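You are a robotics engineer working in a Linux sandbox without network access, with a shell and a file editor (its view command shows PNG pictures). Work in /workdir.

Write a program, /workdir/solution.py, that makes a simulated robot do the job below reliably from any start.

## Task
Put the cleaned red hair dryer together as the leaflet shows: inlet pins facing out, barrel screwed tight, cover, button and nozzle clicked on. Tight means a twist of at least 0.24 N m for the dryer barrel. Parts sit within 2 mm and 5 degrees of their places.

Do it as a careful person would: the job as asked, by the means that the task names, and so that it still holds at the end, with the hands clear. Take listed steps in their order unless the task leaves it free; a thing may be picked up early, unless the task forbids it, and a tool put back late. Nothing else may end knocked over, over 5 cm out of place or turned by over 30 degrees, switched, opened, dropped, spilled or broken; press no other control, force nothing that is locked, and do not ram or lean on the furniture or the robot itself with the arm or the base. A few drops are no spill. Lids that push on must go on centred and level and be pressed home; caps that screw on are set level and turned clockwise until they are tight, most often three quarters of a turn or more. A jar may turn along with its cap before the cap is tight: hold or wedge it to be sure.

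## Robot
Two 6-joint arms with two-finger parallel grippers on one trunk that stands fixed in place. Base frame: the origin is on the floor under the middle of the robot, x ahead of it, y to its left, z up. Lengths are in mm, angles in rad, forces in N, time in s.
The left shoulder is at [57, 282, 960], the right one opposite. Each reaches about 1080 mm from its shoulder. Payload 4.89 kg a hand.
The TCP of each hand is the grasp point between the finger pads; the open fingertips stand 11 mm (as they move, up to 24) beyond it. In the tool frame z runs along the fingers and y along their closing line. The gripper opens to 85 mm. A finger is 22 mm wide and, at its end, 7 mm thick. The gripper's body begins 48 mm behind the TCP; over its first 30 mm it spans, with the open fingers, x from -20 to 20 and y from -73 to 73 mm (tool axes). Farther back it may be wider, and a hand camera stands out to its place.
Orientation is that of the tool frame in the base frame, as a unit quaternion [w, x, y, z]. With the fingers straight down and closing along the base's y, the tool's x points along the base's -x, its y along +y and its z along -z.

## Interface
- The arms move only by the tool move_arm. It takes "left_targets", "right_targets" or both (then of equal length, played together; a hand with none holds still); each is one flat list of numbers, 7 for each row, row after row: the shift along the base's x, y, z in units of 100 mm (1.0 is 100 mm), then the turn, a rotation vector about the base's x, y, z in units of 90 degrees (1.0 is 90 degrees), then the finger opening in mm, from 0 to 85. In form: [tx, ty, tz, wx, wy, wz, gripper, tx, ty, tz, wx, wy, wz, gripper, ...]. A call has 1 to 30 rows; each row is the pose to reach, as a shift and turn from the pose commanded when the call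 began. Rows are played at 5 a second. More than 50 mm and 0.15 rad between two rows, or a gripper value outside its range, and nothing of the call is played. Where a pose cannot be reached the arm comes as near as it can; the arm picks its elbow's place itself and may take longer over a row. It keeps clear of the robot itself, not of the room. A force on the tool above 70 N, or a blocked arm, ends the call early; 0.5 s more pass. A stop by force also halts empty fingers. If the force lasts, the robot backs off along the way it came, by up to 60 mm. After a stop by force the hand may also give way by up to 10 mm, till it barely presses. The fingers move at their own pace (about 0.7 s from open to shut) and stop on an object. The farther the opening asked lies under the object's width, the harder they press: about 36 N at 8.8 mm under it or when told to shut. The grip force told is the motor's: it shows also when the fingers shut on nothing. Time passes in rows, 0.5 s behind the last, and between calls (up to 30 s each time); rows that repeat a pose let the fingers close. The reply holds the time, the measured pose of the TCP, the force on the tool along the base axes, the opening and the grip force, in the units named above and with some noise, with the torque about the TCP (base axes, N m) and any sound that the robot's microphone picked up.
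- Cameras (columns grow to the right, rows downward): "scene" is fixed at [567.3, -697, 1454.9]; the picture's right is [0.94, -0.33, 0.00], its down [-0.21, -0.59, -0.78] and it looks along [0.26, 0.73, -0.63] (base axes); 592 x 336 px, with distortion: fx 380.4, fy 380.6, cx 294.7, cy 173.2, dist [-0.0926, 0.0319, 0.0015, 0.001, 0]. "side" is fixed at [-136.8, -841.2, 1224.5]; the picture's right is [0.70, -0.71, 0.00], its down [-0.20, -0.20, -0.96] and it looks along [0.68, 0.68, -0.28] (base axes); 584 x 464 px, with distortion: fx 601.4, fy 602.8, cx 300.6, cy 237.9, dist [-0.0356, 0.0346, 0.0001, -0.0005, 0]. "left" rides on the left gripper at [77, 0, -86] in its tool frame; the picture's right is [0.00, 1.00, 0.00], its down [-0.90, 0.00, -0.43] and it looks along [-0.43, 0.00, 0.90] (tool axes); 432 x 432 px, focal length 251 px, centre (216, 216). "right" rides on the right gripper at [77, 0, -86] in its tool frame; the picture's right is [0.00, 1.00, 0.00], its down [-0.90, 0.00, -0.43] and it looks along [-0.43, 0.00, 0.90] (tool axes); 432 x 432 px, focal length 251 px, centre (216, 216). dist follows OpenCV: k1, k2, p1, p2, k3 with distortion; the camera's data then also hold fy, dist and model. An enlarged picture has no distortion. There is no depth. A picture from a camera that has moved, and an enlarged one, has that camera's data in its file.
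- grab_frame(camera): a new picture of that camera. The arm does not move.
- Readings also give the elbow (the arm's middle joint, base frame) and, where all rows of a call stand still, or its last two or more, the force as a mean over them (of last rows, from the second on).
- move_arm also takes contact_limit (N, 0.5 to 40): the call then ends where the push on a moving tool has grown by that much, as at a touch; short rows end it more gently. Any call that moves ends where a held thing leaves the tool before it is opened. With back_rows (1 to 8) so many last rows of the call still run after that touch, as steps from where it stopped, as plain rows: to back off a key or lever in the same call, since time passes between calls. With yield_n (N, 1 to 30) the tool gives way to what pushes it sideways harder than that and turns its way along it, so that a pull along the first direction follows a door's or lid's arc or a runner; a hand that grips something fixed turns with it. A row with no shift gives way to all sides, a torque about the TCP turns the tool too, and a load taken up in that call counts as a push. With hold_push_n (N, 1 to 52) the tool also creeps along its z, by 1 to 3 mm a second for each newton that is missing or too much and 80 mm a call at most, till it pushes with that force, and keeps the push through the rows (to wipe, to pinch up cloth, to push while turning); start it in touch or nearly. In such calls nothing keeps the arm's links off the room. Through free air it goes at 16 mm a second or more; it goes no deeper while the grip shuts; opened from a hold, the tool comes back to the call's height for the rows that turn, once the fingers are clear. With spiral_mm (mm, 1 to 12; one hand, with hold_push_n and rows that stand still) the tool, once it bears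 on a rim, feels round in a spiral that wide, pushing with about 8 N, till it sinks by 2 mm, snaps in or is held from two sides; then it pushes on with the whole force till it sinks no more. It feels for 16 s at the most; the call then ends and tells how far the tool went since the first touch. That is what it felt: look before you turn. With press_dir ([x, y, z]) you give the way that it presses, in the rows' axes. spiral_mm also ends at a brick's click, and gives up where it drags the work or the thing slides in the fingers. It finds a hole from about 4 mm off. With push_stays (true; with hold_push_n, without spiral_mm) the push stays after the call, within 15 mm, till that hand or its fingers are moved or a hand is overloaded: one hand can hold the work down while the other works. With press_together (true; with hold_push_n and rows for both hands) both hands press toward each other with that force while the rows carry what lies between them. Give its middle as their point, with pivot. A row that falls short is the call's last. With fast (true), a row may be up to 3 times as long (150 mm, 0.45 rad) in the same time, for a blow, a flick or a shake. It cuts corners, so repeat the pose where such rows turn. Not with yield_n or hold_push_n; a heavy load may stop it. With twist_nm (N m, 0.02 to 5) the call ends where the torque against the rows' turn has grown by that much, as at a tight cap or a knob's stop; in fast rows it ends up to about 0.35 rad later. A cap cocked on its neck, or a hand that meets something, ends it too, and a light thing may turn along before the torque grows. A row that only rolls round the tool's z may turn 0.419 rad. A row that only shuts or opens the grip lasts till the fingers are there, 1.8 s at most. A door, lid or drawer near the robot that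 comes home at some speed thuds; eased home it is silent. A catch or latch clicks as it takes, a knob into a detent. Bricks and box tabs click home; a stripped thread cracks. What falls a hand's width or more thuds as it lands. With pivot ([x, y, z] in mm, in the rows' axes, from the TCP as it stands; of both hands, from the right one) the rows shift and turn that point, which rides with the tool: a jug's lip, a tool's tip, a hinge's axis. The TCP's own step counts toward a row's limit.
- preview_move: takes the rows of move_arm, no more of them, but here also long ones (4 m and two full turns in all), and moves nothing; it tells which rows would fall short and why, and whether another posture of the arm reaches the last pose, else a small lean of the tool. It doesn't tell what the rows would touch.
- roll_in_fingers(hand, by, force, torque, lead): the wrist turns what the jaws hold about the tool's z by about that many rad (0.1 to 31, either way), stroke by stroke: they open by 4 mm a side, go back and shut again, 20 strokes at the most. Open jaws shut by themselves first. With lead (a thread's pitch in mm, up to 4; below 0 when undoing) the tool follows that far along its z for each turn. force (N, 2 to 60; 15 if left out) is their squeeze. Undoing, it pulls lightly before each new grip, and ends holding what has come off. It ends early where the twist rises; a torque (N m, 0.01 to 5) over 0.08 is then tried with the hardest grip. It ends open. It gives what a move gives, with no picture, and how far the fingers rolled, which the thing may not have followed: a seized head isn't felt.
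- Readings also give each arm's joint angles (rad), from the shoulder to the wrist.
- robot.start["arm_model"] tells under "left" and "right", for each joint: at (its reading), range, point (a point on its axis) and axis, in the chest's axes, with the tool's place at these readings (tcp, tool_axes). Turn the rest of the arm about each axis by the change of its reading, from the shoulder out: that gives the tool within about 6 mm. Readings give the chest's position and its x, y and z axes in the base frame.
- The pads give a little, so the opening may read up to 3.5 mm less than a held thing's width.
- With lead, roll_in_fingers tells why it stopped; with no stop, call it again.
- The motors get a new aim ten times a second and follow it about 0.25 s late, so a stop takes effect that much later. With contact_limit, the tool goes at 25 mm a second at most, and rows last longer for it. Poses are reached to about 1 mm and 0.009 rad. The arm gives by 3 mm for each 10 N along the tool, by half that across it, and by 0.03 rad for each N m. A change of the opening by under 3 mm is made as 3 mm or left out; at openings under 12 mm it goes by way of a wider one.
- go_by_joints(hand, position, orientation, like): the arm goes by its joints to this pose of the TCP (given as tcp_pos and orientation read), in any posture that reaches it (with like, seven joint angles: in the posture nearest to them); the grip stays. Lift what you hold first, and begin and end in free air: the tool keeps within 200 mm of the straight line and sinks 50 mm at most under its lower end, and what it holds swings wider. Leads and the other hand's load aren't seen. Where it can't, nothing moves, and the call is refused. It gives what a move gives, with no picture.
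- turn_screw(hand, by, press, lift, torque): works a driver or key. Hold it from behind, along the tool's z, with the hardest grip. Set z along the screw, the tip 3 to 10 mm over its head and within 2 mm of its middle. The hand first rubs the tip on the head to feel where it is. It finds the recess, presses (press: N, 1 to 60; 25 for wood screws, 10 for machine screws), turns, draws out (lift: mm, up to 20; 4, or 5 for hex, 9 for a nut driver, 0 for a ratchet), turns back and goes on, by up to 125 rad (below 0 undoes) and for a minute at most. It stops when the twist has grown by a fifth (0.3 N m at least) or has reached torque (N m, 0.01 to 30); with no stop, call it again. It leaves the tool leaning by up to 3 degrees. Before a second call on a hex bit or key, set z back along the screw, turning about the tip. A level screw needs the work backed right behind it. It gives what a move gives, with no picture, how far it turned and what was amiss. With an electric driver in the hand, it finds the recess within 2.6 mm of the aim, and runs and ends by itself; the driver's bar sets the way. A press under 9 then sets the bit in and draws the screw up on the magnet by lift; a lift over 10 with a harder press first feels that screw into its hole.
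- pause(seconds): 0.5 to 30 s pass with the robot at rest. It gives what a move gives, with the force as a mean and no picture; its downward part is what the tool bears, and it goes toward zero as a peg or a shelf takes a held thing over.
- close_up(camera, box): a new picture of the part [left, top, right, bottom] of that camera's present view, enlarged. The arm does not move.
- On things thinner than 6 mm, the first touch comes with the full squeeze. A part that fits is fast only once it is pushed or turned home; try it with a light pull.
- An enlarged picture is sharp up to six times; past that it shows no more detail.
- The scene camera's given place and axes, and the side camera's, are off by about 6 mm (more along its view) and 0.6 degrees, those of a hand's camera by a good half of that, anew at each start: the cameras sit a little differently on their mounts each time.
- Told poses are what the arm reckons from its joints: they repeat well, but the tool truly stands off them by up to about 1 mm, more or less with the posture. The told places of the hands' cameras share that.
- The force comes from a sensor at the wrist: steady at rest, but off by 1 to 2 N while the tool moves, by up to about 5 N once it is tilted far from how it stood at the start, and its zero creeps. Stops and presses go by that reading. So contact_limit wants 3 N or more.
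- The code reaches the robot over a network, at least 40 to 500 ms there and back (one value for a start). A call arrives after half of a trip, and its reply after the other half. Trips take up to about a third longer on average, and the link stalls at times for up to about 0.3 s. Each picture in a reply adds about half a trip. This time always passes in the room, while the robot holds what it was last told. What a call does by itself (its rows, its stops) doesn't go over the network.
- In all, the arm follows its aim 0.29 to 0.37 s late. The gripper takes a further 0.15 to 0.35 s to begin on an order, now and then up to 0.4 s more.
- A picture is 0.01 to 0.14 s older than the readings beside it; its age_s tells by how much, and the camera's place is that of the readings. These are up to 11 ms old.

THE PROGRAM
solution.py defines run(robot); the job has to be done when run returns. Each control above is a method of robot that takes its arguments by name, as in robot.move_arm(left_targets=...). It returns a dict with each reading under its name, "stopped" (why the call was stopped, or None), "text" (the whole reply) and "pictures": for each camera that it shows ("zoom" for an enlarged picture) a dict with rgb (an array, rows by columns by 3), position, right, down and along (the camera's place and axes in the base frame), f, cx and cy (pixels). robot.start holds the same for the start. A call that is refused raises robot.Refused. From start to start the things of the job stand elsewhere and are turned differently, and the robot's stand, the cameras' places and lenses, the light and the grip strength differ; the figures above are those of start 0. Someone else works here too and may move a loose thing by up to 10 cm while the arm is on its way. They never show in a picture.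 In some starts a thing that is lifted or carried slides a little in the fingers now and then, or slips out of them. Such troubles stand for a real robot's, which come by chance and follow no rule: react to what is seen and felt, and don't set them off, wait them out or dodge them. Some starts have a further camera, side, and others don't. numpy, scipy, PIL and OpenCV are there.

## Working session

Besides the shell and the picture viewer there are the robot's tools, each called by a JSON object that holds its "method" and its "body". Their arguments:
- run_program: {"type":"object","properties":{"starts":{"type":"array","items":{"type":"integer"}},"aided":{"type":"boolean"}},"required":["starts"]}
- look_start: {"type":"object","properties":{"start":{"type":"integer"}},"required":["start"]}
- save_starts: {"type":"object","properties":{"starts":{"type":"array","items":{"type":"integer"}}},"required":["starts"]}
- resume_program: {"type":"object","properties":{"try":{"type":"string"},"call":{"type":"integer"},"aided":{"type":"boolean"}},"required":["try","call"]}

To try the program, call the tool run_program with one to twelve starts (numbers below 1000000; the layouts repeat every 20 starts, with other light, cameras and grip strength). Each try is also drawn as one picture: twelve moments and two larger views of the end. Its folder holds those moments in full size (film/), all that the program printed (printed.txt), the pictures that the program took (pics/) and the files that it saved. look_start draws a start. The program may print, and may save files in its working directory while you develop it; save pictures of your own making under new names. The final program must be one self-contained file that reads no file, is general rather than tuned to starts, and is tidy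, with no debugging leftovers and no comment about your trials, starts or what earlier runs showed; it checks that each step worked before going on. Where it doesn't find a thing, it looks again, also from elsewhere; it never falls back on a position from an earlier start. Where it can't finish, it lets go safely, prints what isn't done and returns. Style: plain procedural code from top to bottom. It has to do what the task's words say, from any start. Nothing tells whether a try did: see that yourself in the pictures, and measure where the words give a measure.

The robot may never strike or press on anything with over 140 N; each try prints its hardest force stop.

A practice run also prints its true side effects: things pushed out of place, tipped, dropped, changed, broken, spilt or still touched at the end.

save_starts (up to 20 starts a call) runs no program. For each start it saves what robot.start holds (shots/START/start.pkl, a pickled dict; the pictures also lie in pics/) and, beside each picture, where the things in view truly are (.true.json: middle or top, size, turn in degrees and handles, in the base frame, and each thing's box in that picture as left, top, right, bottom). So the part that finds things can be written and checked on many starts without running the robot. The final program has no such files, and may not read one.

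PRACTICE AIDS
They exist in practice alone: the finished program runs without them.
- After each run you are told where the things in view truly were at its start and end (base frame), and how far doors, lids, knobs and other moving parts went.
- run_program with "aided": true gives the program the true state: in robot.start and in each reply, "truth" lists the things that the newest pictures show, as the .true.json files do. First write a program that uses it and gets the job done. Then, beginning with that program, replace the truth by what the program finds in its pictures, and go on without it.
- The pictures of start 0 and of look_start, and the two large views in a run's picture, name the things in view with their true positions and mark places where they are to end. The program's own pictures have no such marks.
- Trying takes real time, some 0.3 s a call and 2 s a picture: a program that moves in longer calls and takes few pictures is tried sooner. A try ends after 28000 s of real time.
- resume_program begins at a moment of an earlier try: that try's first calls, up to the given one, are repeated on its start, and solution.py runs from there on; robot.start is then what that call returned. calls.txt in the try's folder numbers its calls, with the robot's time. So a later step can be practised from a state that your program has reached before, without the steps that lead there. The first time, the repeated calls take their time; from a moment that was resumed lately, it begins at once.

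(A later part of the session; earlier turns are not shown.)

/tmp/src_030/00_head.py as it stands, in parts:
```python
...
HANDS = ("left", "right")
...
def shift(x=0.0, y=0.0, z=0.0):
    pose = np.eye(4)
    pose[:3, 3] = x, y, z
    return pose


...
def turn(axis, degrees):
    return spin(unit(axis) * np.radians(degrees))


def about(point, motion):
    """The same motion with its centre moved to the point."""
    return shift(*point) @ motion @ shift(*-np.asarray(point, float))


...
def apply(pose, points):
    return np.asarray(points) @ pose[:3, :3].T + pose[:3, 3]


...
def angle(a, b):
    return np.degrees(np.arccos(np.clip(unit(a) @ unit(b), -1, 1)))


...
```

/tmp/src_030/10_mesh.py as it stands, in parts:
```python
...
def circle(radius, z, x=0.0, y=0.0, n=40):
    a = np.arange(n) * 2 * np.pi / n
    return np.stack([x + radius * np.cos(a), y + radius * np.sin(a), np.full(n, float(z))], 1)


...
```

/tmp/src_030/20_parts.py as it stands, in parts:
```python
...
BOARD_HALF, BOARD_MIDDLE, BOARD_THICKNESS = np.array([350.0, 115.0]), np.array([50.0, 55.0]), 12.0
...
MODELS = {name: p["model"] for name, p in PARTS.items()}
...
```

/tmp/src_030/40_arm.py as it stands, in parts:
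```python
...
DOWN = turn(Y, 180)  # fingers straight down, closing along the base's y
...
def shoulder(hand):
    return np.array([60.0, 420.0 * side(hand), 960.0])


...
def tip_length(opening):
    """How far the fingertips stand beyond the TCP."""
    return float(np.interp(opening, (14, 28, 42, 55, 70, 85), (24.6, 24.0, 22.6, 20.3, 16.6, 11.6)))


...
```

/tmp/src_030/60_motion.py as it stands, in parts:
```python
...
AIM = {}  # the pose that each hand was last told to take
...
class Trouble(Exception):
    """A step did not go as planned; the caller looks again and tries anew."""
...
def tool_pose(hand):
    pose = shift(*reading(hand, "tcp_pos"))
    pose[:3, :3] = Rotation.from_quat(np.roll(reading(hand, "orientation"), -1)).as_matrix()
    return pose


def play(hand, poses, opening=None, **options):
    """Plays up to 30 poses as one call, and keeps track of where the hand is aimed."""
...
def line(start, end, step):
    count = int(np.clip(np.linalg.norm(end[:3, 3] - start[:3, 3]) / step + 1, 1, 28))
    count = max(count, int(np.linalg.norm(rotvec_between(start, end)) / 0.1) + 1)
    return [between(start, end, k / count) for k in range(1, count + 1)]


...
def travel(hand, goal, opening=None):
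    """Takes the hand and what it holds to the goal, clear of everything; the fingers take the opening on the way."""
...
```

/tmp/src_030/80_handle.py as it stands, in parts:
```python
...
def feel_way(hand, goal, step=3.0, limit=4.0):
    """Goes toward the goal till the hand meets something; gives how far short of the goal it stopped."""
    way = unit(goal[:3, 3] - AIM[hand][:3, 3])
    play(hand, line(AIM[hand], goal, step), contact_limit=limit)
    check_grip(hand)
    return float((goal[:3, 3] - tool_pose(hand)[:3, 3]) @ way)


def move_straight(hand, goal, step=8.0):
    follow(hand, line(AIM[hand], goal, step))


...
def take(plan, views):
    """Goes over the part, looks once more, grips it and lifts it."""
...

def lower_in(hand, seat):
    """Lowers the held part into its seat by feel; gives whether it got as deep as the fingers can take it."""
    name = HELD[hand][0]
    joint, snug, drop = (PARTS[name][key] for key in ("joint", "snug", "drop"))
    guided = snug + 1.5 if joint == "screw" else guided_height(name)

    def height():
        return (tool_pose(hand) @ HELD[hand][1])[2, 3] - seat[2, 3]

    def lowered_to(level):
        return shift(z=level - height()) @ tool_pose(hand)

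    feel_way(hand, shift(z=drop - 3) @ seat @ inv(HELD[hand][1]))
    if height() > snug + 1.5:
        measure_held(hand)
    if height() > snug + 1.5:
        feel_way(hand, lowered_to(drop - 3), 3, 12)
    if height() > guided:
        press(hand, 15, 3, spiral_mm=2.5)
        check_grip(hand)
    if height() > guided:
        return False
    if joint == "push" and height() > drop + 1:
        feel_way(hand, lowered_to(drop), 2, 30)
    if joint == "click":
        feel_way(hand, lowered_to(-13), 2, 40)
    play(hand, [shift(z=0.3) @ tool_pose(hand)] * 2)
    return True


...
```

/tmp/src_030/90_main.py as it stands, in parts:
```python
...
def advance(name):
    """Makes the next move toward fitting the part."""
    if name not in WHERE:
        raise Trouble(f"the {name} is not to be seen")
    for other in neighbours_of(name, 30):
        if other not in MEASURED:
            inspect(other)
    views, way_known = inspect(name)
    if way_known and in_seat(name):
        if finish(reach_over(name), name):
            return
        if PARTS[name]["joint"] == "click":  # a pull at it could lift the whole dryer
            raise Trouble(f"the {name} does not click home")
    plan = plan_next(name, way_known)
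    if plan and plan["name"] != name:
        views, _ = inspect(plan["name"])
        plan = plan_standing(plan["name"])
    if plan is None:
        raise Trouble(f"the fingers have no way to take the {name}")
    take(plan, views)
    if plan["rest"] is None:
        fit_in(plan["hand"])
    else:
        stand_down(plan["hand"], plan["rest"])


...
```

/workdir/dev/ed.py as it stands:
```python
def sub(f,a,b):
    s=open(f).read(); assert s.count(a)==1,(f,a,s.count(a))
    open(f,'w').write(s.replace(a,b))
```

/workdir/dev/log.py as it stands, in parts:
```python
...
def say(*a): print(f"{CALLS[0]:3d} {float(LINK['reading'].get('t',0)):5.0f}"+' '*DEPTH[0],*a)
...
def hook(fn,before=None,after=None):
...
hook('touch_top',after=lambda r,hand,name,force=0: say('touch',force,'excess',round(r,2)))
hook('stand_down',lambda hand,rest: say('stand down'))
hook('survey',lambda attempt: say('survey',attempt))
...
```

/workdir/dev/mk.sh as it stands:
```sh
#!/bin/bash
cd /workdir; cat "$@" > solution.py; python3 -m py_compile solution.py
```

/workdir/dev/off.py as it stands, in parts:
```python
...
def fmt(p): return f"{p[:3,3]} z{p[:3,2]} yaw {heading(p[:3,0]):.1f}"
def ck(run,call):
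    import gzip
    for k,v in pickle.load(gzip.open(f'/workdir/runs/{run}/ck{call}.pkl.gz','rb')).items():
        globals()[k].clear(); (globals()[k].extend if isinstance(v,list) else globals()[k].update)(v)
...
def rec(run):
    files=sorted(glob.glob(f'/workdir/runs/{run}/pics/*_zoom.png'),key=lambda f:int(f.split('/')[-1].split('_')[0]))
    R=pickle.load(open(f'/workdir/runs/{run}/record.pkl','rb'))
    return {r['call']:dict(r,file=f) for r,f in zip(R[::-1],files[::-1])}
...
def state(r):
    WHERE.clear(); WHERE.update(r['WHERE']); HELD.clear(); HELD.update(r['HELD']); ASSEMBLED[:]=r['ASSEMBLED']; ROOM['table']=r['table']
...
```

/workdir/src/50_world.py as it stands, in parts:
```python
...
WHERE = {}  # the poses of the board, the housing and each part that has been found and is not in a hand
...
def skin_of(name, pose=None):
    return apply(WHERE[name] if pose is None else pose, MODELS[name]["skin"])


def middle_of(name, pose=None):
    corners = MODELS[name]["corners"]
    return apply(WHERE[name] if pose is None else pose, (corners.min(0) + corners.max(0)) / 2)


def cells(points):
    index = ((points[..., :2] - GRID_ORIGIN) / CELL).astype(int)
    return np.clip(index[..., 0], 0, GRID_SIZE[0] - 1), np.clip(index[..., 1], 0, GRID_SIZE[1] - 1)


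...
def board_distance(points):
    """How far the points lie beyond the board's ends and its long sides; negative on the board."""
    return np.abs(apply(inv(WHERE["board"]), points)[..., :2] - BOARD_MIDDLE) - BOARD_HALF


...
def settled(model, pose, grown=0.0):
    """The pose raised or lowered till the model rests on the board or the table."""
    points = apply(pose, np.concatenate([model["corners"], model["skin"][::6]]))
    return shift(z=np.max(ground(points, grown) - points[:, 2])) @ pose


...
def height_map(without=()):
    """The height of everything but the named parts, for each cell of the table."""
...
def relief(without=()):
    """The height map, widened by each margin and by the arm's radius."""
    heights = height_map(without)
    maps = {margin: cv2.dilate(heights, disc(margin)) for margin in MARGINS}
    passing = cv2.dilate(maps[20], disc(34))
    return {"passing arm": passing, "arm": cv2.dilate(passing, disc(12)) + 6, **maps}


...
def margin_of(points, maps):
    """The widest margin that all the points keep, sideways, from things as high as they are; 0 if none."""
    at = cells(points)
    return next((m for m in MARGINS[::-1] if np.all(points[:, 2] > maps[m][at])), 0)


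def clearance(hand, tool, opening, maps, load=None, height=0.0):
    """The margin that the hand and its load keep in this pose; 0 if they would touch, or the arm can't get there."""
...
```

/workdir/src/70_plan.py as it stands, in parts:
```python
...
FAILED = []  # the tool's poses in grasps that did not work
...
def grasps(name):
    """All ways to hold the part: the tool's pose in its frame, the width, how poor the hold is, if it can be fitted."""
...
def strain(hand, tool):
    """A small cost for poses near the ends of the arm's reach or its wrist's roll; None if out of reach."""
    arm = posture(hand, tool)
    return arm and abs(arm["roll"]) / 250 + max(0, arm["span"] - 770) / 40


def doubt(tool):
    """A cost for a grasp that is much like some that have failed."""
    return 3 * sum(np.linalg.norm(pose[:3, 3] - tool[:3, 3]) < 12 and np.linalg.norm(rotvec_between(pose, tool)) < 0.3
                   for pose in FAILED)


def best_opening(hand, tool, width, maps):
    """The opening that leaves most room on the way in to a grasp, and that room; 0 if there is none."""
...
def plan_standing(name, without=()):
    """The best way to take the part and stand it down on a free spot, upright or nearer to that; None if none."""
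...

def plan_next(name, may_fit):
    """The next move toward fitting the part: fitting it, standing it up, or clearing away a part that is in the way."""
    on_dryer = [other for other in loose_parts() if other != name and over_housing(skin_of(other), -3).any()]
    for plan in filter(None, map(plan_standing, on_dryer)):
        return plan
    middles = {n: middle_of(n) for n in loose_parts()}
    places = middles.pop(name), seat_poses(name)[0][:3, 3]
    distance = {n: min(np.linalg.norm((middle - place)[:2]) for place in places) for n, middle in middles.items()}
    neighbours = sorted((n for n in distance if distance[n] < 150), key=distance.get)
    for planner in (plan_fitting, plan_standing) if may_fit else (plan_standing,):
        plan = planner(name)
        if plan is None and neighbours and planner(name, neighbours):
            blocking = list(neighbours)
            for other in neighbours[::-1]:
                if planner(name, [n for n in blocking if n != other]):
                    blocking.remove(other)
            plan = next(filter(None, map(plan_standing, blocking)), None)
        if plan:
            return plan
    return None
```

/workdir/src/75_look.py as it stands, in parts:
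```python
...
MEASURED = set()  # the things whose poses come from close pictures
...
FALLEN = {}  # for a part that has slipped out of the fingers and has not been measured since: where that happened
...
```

```bash
cd /workdir; cat > /tmp/t21.py <<'E'
exec(open('dev/off.py').read())
ck('031_start304',310); print(FALLEN, {n:middle_of(n).round() for n in WHERE})
R=rec('031_start315'); ck('031_start315',228); state(R[232]); n='handle cover'
print({k:middle_of(k).round() for k in WHERE}); print(fmt(WHERE[n]), fmt(WHERE['sheet']))
maps=relief([n])
for g in grasps(n):
    tool=WHERE[n]@g['pose']
    if tool[2,2]>-0.4: continue
    for hand in HANDS:
        e=strain(hand,tool)
        if e is not None: print(hand,g['fitting'],fmt(tool),round(e,2),clearance(hand,tool,36,maps),best_opening(hand,tool,36,maps))
E
python3 /tmp/t21.py | cut -c1-900 | head -60; sed -n 243,248p runs/031_start304/calls.txt
```

```text
{'cool button': array([738.27, -70.36, 833.01])} {'housing': array([790.,  62., 780.]), 'board': array([790.,  79., 763.]), 'sheet': array([1112.,   13.,  868.]), 'dryer barrel': array([913.,  31., 801.]), 'lint filter': array([692., 191., 745.]), 'dryer motor': array([820., 215., 768.]), 'heater coil': array([924., 235., 783.]), 'heat sleeve': array([939., 154., 784.]), 'hair guard': array([942., -65., 756.]), 'front grille': array([779., 384., 761.]), 'fan wheel': array([966., 383., 757.]), 'cord inlet': array([790., -21., 776.]), 'fan switch': array([790.,  13., 782.]), 'dryer nozzle': array([675.,  57., 772.]), 'heat switch': array([790.,  45., 782.]), 'handle cover': array([790.,  23., 790.]), 'cool button': array([723.,  77., 755.])}
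{'housing': array([790.,  11., 781.]), 'board': array([790.,  29., 764.]), 'sheet': array([1109.,   70.,  867.]), 'dryer barrel': array([887., -34., 782.]), 'handle cover': array([ 991., -273.,  749.]), 'lint filter': array([774., 210., 759.]), 'dryer nozzle': array([ 697., -229.,  773.]), 'dryer motor': array([888., 234., 770.]), 'heater coil': array([914., 145., 784.]), 'heat sleeve': array([915.,  72., 784.]), 'hair guard': array([786., 356., 753.]), 'front grille': array([ 906., -112.,  762.]), 'fan wheel': array([867., 404., 750.]), 'cool button': array([ 854., -228.,  758.]), 'cord inlet': array([790., -72., 777.]), 'fan switch': array([790., -37., 782.]), 'heat switch': array([790.,  -6., 782.])}
[ 991.21 -272.5   739.83] z[0. 0. 1.] yaw -96.1 [1032.29   61.    743.86] z[0.03 0.01 1.  ] yaw 6.1
right False [ 990.21 -281.8   763.03] z[ 0.05  0.5  -0.87] yaw 83.9 1.3 0 (0, 0)
right False [ 990.21 -281.8   763.03] z[ 0.05  0.5  -0.87] yaw -96.1 1.31 0 (0, 0)
right False [ 990.13 -282.54  764.33] z[ 0.05  0.5  -0.87] yaw 83.9 1.3 0 (0, 0)
right False [ 990.13 -282.54  764.33] z[ 0.05  0.5  -0.87] yaw -96.1 1.31 0 (0, 0)
right False [ 990.06 -283.29  765.63] z[ 0.05  0.5  -0.87] yaw 83.9 1.3 0 (0, 0)
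right False [ 990.06 -283.29  765.63] z[ 0.05  0.5  -0.87] yaw -96.1 1.31 0 (0, 0)
right False [ 989.98 -284.04  766.93] z[ 0.05  0.5  -0.87] yaw 83.9 1.29 0 (0, 0)
right False [ 989.98 -284.04  766.93] z[ 0.05  0.5  -0.87] yaw -96.1 1.31 0 (0, 0)
right False [ 989.87 -285.03  768.66] z[ 0.05  0.5  -0.87] yaw 83.9 1.29 0 (0, 0)
right False [ 989.87 -285.03  768.66] z[ 0.05  0.5  -0.87] yaw -96.1 1.31 0 (0, 0)
right False [ 989.93 -284.45  761.16] z[ 0.07  0.64 -0.77] yaw 83.9 1.19 0 (0, 0)
right False [ 989.93 -284.45  761.16] z[ 0.07  0.64 -0.77] yaw -96.1 1.23 0 (0, 0)
right False [ 989.83 -285.41  762.31] z[ 0.07  0.64 -0.77] yaw 83.9 1.19 0 (0, 0)
right False [ 989.83 -285.41  762.31] z[ 0.07  0.64 -0.77] yaw -96.1 1.22 0 (0, 0)
right False [ 989.73 -286.37  763.46] z[ 0.07  0.64 -0.77] yaw 83.9 1.18 0 (0, 0)
right False [ 989.73 -286.37  763.46] z[ 0.07  0.64 -0.77] yaw -96.1 1.22 0 (0, 0)
right False [ 989.62 -287.33  764.61] z[ 0.07  0.64 -0.77] yaw 83.9 1.18 0 (0, 0)
right False [ 989.62 -287.33  764.61] z[ 0.07  0.64 -0.77] yaw -96.1 1.22 0 (0, 0)
right False [ 989.49 -288.61  766.14] z[ 0.07  0.64 -0.77] yaw 83.9 1.18 0 (0, 0)
right False [ 989.49 -288.61  766.14] z[ 0.07  0.64 -0.77] yaw -96.1 1.22 0 (0, 0)
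right False [ 989.69 -286.74  758.85] z[ 0.08  0.76 -0.64] yaw 83.9 1.15 0 (0, 0)
right False [ 989.69 -286.74  758.85] z[ 0.08  0.76 -0.64] yaw -96.1 1.22 0 (0, 0)
right False [ 989.56 -287.89  759.82] z[ 0.08  0.76 -0.64] yaw 83.9 1.15 0 (0, 0)
right False [ 989.56 -287.89  759.82] z[ 0.08  0.76 -0.64] yaw -96.1 1.22 0 (0, 0)
right False [ 989.44 -289.03  760.78] z[ 0.08  0.76 -0.64] yaw 83.9 1.14 0 (0, 0)
right False [ 989.44 -289.03  760.78] z[ 0.08  0.76 -0.64] yaw -96.1 1.21 0 (0, 0)
right False [ 989.32 -290.17  761.75] z[ 0.08  0.76 -0.64] yaw 83.9 1.14 0 (0, 0)
right False [ 989.32 -290.17  761.75] z[ 0.08  0.76 -0.64] yaw -96.1 1.21 0 (0, 0)
right False [ 989.16 -291.7   763.03] z[ 0.08  0.76 -0.64] yaw 83.9 1.14 0 (0, 0)
right False [ 989.16 -291.7   763.03] z[ 0.08  0.76 -0.64] yaw -96.1 1.21 0 (0, 0)
right False [ 989.35 -289.9   756.93] z[ 0.09  0.86 -0.5 ] yaw 83.9 1.18 0 (0, 0)
right False [ 989.35 -289.9   756.93] z[ 0.09  0.86 -0.5 ] yaw -96.1 1.3 0 (0, 0)
right False [ 989.21 -291.19  757.68] z[ 0.09  0.86 -0.5 ] yaw 83.9 1.18 0 (0, 0)
right False [ 989.21 -291.19  757.68] z[ 0.09  0.86 -0.5 ] yaw -96.1 1.3 0 (0, 0)
right False [ 989.07 -292.48  758.43] z[ 0.09  0.86 -0.5 ] yaw 83.9 1.18 0 (0, 0)
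right False [ 989.07 -292.48  758.43] z[ 0.09  0.86 -0.5 ] yaw -96.1 1.3 0 (0, 0)
right False [ 988.89 -294.2   759.43] z[ 0.09  0.86 -0.5 ] yaw 83.9 1.18 0 (0, 0)
right False [ 988.89 -294.2   759.43] z[ 0.09  0.86 -0.5 ] yaw -96.1 1.3 0 (0, 0)
right False [ 992.05 -264.57  761.16] z[ 0.07  0.64 -0.77] yaw 83.9 1.24 0 (0, 0)
right False [ 992.05 -264.57  761.16] z[ 0.07  0.64 -0.77] yaw -96.1 1.27 0 (0, 0)
right False [ 991.95 -265.52  762.31] z[ 0.07  0.64 -0.77] yaw 83.9 1.24 0 (0, 0)
right False [ 991.95 -265.52  762.31] z[ 0.07  0.64 -0.77] yaw -96.1 1.26 0 (0, 0)
right False [ 991.85 -266.48  763.46] z[ 0.07  0.64 -0.77] yaw 83.9 1.24 0 (0, 0)
right False [ 991.85 -266.48  763.46] z[ 0.07  0.64 -0.77] yaw -96.1 1.26 0 (0, 0)
right False [ 991.75 -267.44  764.61] z[ 0.07  0.64 -0.77] yaw 83.9 1.23 0 (0, 0)
right False [ 991.75 -267.44  764.61] z[ 0.07  0.64 -0.77] yaw -96.1 1.26 0 (0, 0)
right False [ 991.61 -268.72  766.14] z[ 0.07  0.64 -0.77] yaw 83.9 1.23 0 (0, 0)
right False [ 991.61 -268.72  766.14] z[ 0.07  0.64 -0.77] yaw -96.1 1.26 0 (0, 0)
right False [ 991.81 -266.86  758.85] z[ 0.08  0.76 -0.64] yaw 83.9 1.18 0 (0, 0)
right False [ 991.81 -266.86  758.85] z[ 0.08  0.76 -0.64] yaw -96.1 1.24 0 (0, 0)
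right False [ 991.69 -268.    759.82] z[ 0.08  0.76 -0.64] yaw 83.9 1.18 0 (0, 0)
right False [ 991.69 -268.    759.82] z[ 0.08  0.76 -0.64] yaw -96.1 1.23 0 (0, 0)
right False [ 991.57 -269.14  760.78] z[ 0.08  0.76 -0.64] yaw 83.9 1.18 0 (0, 0)
right False [ 991.57 -269.14  760.78] z[ 0.08  0.76 -0.64] yaw -96.1 1.23 0 (0, 0)
right False [ 991.44 -270.29  761.75] z[ 0.08  0.76 -0.64] yaw 83.9 1.17 0 (0, 0)
right False [ 991.44 -270.29  761.75] z[ 0.08  0.76 -0.64] yaw -96.1 1.23 0 (0, 0)
right False [ 991.28 -271.81  763.03] z[ 0.08  0.76 -0.64] yaw 83.9 1.17 0 (0, 0)
243 540.3 s move_arm
244 540.3 s close_up
245 545.2 s move_arm
246 546.9 s move_arm
247 548.4 s move_arm
248 551.0 s move_arm
```

View /workdir/runs/031_start315/film.png

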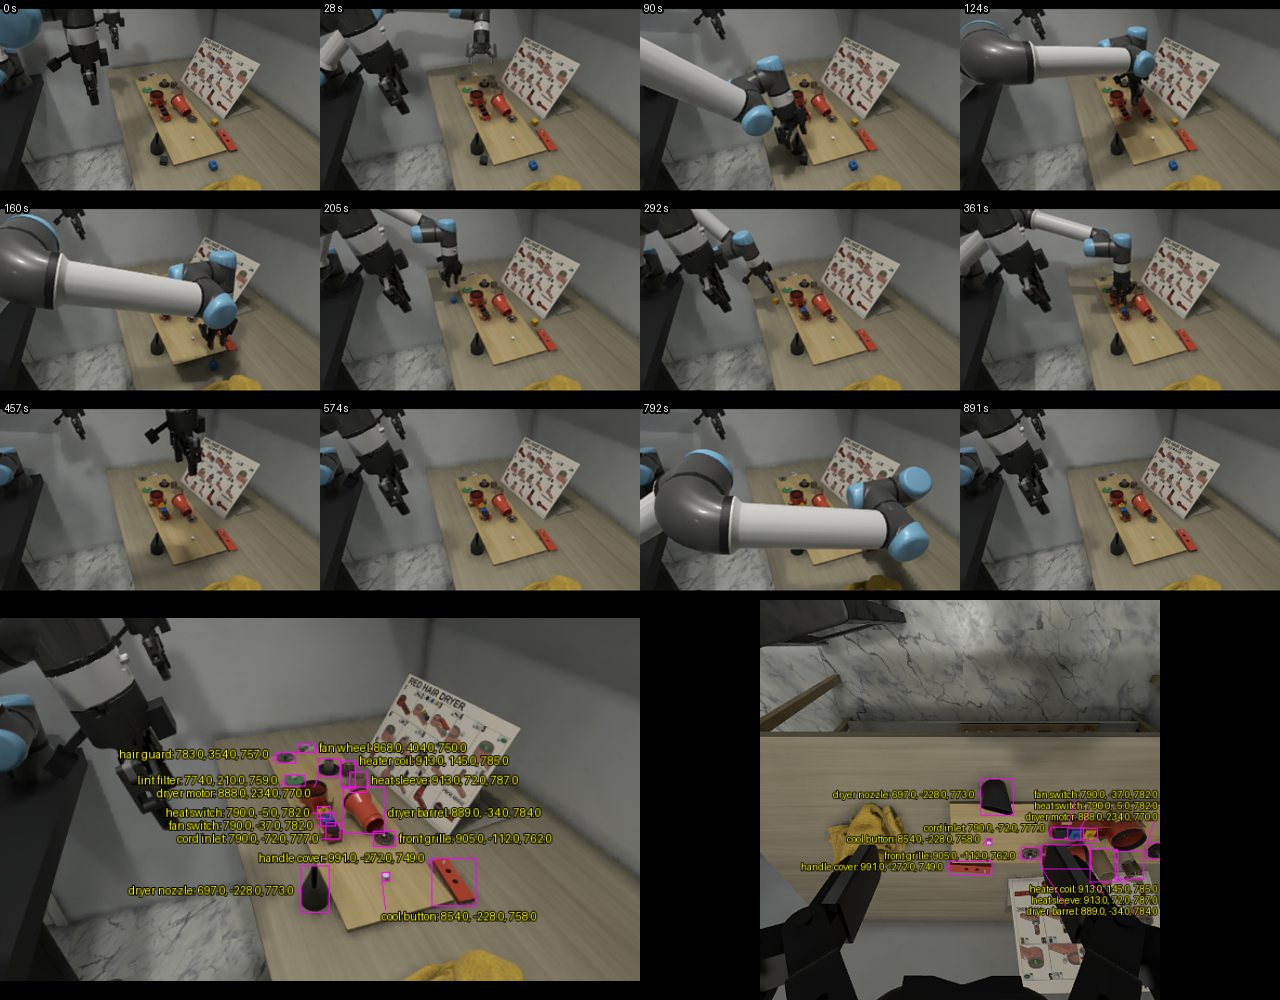

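```bash
cd /workdir; cat > /tmp/t21.py <<'E'
exec(open('dev/off.py').read())
R=rec('031_start315'); ck('031_start315',228); state(R[232]); n='handle cover'
print(fmt(WHERE['board']), apply(WHERE['board'],[(*(BOARD_MIDDLE+BOARD_HALF*c),0) for c in ((1,1),(-1,1))]))
maps=relief([n])
for skew in (0,6,9,12,15,-6,-9,-12,-15):
  res=[];reach=0
  for g in grasps(n):
    tool=WHERE[n]@g['pose']@about(g['reach']*Z,turn(X,skew))
    if tool[2,2]>-0.4: continue
    e=strain('right',tool)
    if e is None: continue
    reach+=1
    o=best_opening('right',tool,36,maps)
    if o[1]: res.append((o[1],round(angle(tool[:3,2],-Z)),g['pose'][0,3].round(),round(g['reach'],1)))
  print(skew,reach,sorted(res)[-6:])
E
python3 /tmp/t21.py; grep -h -A3 "== handle cover" runs/02*_start{155,115}/log.txt runs/020_start155/printed.txt 2>/dev/null | head -12 | cut -c1-200
```

```text
[790.3   75.07 751.23] z[-0. -0.  1.] yaw -90.0 [[ 960.53 -324.83  751.23]
 [ 960.12  375.17  751.23]]
0 178 []
6 172 []
9 196 []
12 215 []
15 240 []
-6 172 []
-9 196 []
-12 215 []
-15 240 []
195   518 == handle cover
200   534  pose handle cover [ 990.5 -272.3  740.6] z[ 0. -0.  1.] y-95.9 0.72
the fingers have no way to take the handle cover
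200   534 empty right False 85.3
202   552 == handle cover
206   562  pose handle cover [ 990.2 -272.4  741.3] z[-0. -0.  1.] y-95.9 0.7
206   562  take handle cover right w 36 open 41.0 tool [ 992.1 -228.7  773. ] z[ 0.12  0.16 -0.98] y-95.9 rest 0 cost 8.0
209   576   take sees [ 990.8 -272.5  740.8] z[-0.01  0.    1.  ] y-95.9 0.77
--
220   606 == handle cover
225   623  pose handle cover [652.6 106.7 739.3] z[-0. -0.  1.] y-140.1 0.7
225   623  take handle cover right w 36 open 50 tool [652.6 106.7 765. ] z[ 0.  0. -1.] y-140.1 rest None cost 0.3
```

```bash
cd /workdir; cat > /tmp/e3.py <<'E'
exec(open('dev/ed.py').read())
sub('src/70_plan.py','''def plan_next(name, may_fit):''','''def drag_ways(name, maps):
    """The shifts by which the part can slide over the ground to more room or into better reach, the best first."""
    points, middle, heights = skin_of(name)[::6] + 2.5 * Z, middle_of(name), height_map([name])
    options = []
    for way in np.vstack([circle(length, 0, n=16) for length in (30, 60, 90)]):
        caught = [np.mean(points[:, 2] < heights[cells(points + share * way)]) for share in np.linspace(0, 1, 10)]
        if max(caught) <= caught[0] and board_distance(middle + way).max() < max(80, board_distance(middle).max()):
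            reach = min(np.linalg.norm((middle + way - shoulder(hand))[:2]) for hand in HANDS)
            options.append((np.linalg.norm(way) / 15 + max(0, reach - 850) / 8 - margin_of(points + way, maps), way))
    return [way for _, way in sorted(options, key=lambda option: option[0])]


def plan_dragging(name):
    """A way to drag the part, with shut fingers on its top, to where it can be taken: hand, start and end; or None."""
    pose, skin, maps = WHERE[name], skin_of(name), relief([name])
    top = skin[np.argmax(skin[:, 2] - 0.5 * np.linalg.norm((skin - middle_of(name))[:, :2], axis=1))]
    tools = [(hand, shift(*top) @ turn(Z, yaw) @ turn(Y, -lean) @ DOWN @ shift(z=-tip_length(0)))
             for lean, yaw, hand in product((0, 15, 30), range(-90, 91, 30), HANDS)]
    first = None
    for way in drag_ways(name, maps)[:12]:
        path = [shift(*share * way) @ shift(z=up) for share in (0, 0.33, 0.67, 1) for up in (0, 30)]
        plan = next(((hand, tool, shift(*way) @ tool) for hand, tool in tools if not doubt(shift(*way) @ tool)
                     and all(clearance(hand, step @ tool, 0, maps, height=-3) >= 4 for step in path)), None)
        WHERE[name] = settled(MODELS[name], shift(*way) @ pose)
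        helps = plan and plan_standing(name)
        WHERE[name], first = pose, first or plan
        if helps:
            return plan
    return first


def plan_next(name, may_fit):''')
sub('src/80_handle.py','''def lower_in(hand, seat):''','''def drag(name):
    """Slides a part that the fingers can't get round to a better place, by pressing lightly on its top."""
    plan = plan_dragging(name)
    if plan is None:
        raise Trouble(f"the fingers have no way to take the {name}")
    hand, start, end = plan
    FAILED.append(end)
    travel(hand, shift(z=30) @ start, 0)
    if feel_way(hand, shift(z=-7) @ start) < 1:
        raise Trouble(f"the {name} is no longer under the fingers")
    way = shift(*end[:3, 3] - start[:3, 3])
    play(hand, line(AIM[hand], way @ AIM[hand], 4), hold_push_n=7, press_dir=[0, 0, -1])
    move_straight(hand, shift(z=30) @ tool_pose(hand))
    WHERE[name] = way @ WHERE[name]
    MEASURED.discard(name)


def lower_in(hand, seat):''')
sub('src/90_main.py','''    if plan is None:
        raise Trouble(f"the fingers have no way to take the {name}")
    take(plan, views)''','''    if plan is None:
        return drag(name)
    take(plan, views)''')
sub('dev/log.py','''hook('stand_down',''','''hook('plan_dragging',after=lambda r,name: say('drag',name,r and (r[0],fmt(r[1]),(r[2]-r[1])[:3,3])))
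hook('stand_down',''')
E
python3 /tmp/e3.py; cat > /tmp/t22.py <<'E'
exec(open('dev/off.py').read())
R=rec('031_start315'); ck('031_start315',228); state(R[232]); n='handle cover'
t=time.time(); print(np.round(drag_ways(n,relief([n]))[:12]))
r=plan_dragging(n); print(r[0],fmt(r[1]),(r[2]-r[1])[:3,3],time.time()-t)
E
python3 /tmp/t22.py
```

```text
[[ 11. -28.   0.]
 [ 21. -21.   0.]
 [ 21.  21.   0.]
 [ 28. -11.   0.]
 [ 28.  11.   0.]
 [ 30.   0.   0.]
 [ 23. -55.   0.]
 [ 42. -42.   0.]
 [ 34. -83.   0.]
 [ -0. -60.   0.]
 [ 11.  28.   0.]
 [ -0. -90.   0.]]
right [ 986.36 -270.25  774.6 ] z[ 0.22 -0.13 -0.97] yaw 150.0 [ 11.48 -27.72   0.  ] 4.767144441604614
```

```bash
cd /workdir; echo "RESUME=('/workdir/runs/031_start315/ck189.pkl.gz',189); UNTIL='handle cover'" > /tmp/res.py; dev/mk.sh src/*.py dev/log.py /tmp/res.py
```

```text
(no output)
```

{"method": "resume_program", "body": {"try": "runs/031_start315", "call": 189}}

```text
start 315: the program ran to its end; ended at 512 s after 60 calls; force stops 0; side effects: none; picture: runs/032_start315/film.png
truly, at the start (base frame, mm): lint filter middle [774.0, 210.0, 759.0], turned -170.0 degrees; hair guard middle [783.0, 354.0, 757.0], turned -5.0 degrees; fan wheel middle [868.0, 404.0, 750.0], turned -156.0 degrees; dryer motor middle [888.0, 234.0, 770.0], turned -93.0 degrees; heater coil middle [913.0, 145.0, 785.0], turned -90.0 degrees; heat sleeve middle [913.0, 72.0, 787.0], turned -90.0 degrees; front grille middle [905.0, -112.0, 762.0], turned -90.0 degrees; heat switch middle [1001.0, -163.0, 754.0], turned 109.0 degrees; fan switch middle [866.0, -376.0, 758.0], turned -179.0 degrees; cord inlet middle [701.0, -296.0, 753.0], turned -119.0 degrees; dryer barrel middle [886.0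, -34.0, 784.0], turned -85.0 degrees; dryer nozzle middle [697.0, -228.0, 773.0], turned 72.0 degrees; handle cover middle [991.0, -272.0, 749.0], turned -96.0 degrees; cool button middle [854.0, -228.0, 758.0], turned -15.0 degrees; dryer housing middle [790.0, 11.0, 781.0], turned -90.0 degrees; dryer board middle [845.0, 25.0, 759.0], turned -90.0 degrees
truly, at the end (base frame, mm): lint filter middle [774.0, 210.0, 759.0], turned -170.0 degrees; hair guard middle [783.0, 354.0, 757.0], turned -5.0 degrees; fan wheel middle [868.0, 404.0, 750.0], turned -156.0 degrees; dryer motor middle [888.0, 234.0, 770.0], turned -93.0 degrees; heater coil middle [913.0, 145.0, 785.0], turned -90.0 degrees; heat sleeve middle [913.0, 72.0, 787.0], turned -90.0 degrees; front grille middle [905.0, -112.0, 762.0], turned -90.0 degrees; heat switch middle [790.0, -5.0, 782.0], turned -90.0 degrees; fan switch middle [790.0, -37.0, 782.0], turned -90.0 degrees; cord inlet middle [790.0, -72.0, 777.0], turned -90.0 degrees; dryer barrel middle [889.0, -34.0, 784.0], turned -47.0 degrees; dryer nozzle middle [697.0, -228.0, 773.0], turned 72.0 degrees; handle cover middle [790.0, -27.0, 792.0], turned -90.0 degrees; cool button middle [854.0, -228.0, 758.0], turned -15.0 degrees
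```

```bash
cd /workdir; cut -c1-180 runs/032_start315/log.txt
```

```text
189   365 == handle cover
194   379  pose handle cover [ 990.6 -272.9  740.5] z[-0. -0.  1.] y-96.1 0.68
194   379  drag handle cover ('right', '[ 985.8 -270.7  775.3] z[ 0.22 -0.13 -0.97] y150.0', array([ 21.21, -21.21,   0.  ]))
197   399  feel 4.0 short 9.4  F [ 0.6  0.1 -0.1]
199   403 == handle cover
204   412  pose handle cover [1011.7 -292.9  740. ] z[ 0. -0.  1.] y-96.0 0.72
204   412  take handle cover right w 36 open 50 tool [1004.2 -343.9  766.8] z[ 0.12  0.16 -0.98] y-96.0 rest 0 cost 4.4
207   420   take sees [1011.9 -292.7  740.1] z[-0. -0.  1.] y-95.9 0.7
209   423   feel 4.0 short 0.3  F [1.1 1.2 0. ]
211   426  stand down
212   426   held [-46.6   1.5  36. ] z[-0.18 -0.1  -0.98] y-0.9 moved [-0.6  1.5  0.2] 5.7 sure 0.55 w 36.7
216   440   held [-46.7   1.5  36. ] z[-0.18 -0.11 -0.98] y-0.8 moved [-0.1  0.   0.1] 0.6 sure 0.55 w 36.7
217   443   feel 4.0 short 3.7 [ -33.79 -135.14  -11.83] F [ 1.4  1.1 -0.3]
219   447 == handle cover
224   460  pose handle cover [653.9 108.2 740.1] z[0. 0. 1.] y-139.9 0.63
224   460  take handle cover right w 36 open 50 tool [653.9 108.2 765.8] z[-0. -0. -1.] y-139.9 rest None cost 0.3
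228   474   take sees [654.1 108.3 740.2] z[-0. -0.  1.] y-140.0 0.71
230   478   feel 4.0 short -0.4  F [ 1.   0.2 -0.4]
235   487  held [ 0.5 -0.  24.9] z[-0.  0. -1.] y0.2 moved [ 0.3 -0.  -0.4] 0.3 sure 0.59 w 36.0
236   487  measure_base sees [790.1  74.5 751.7] z[-0.  0.  1.] y-90.1 0.55
238   492  feel 4.0 short 5.3 [102.39   0.19  32.32] F [0.6 0.3 1. ]
239   494     ! move_arm  heard snap
239   494  feel 40 short 13.8 [102.03   0.55  30.82] F [-5.2 -2.  26. ]
244   503   feel 4.0 short 4.9  F [0.3 0.4 0.9]
245   504  touch 0 excess -0.07
246   505 empty right False 0.0
249   512 END 22.847357427
```

```bash
cd /workdir; dev/mk.sh src/*.py dev/log.py
```

```text
(no output)
```

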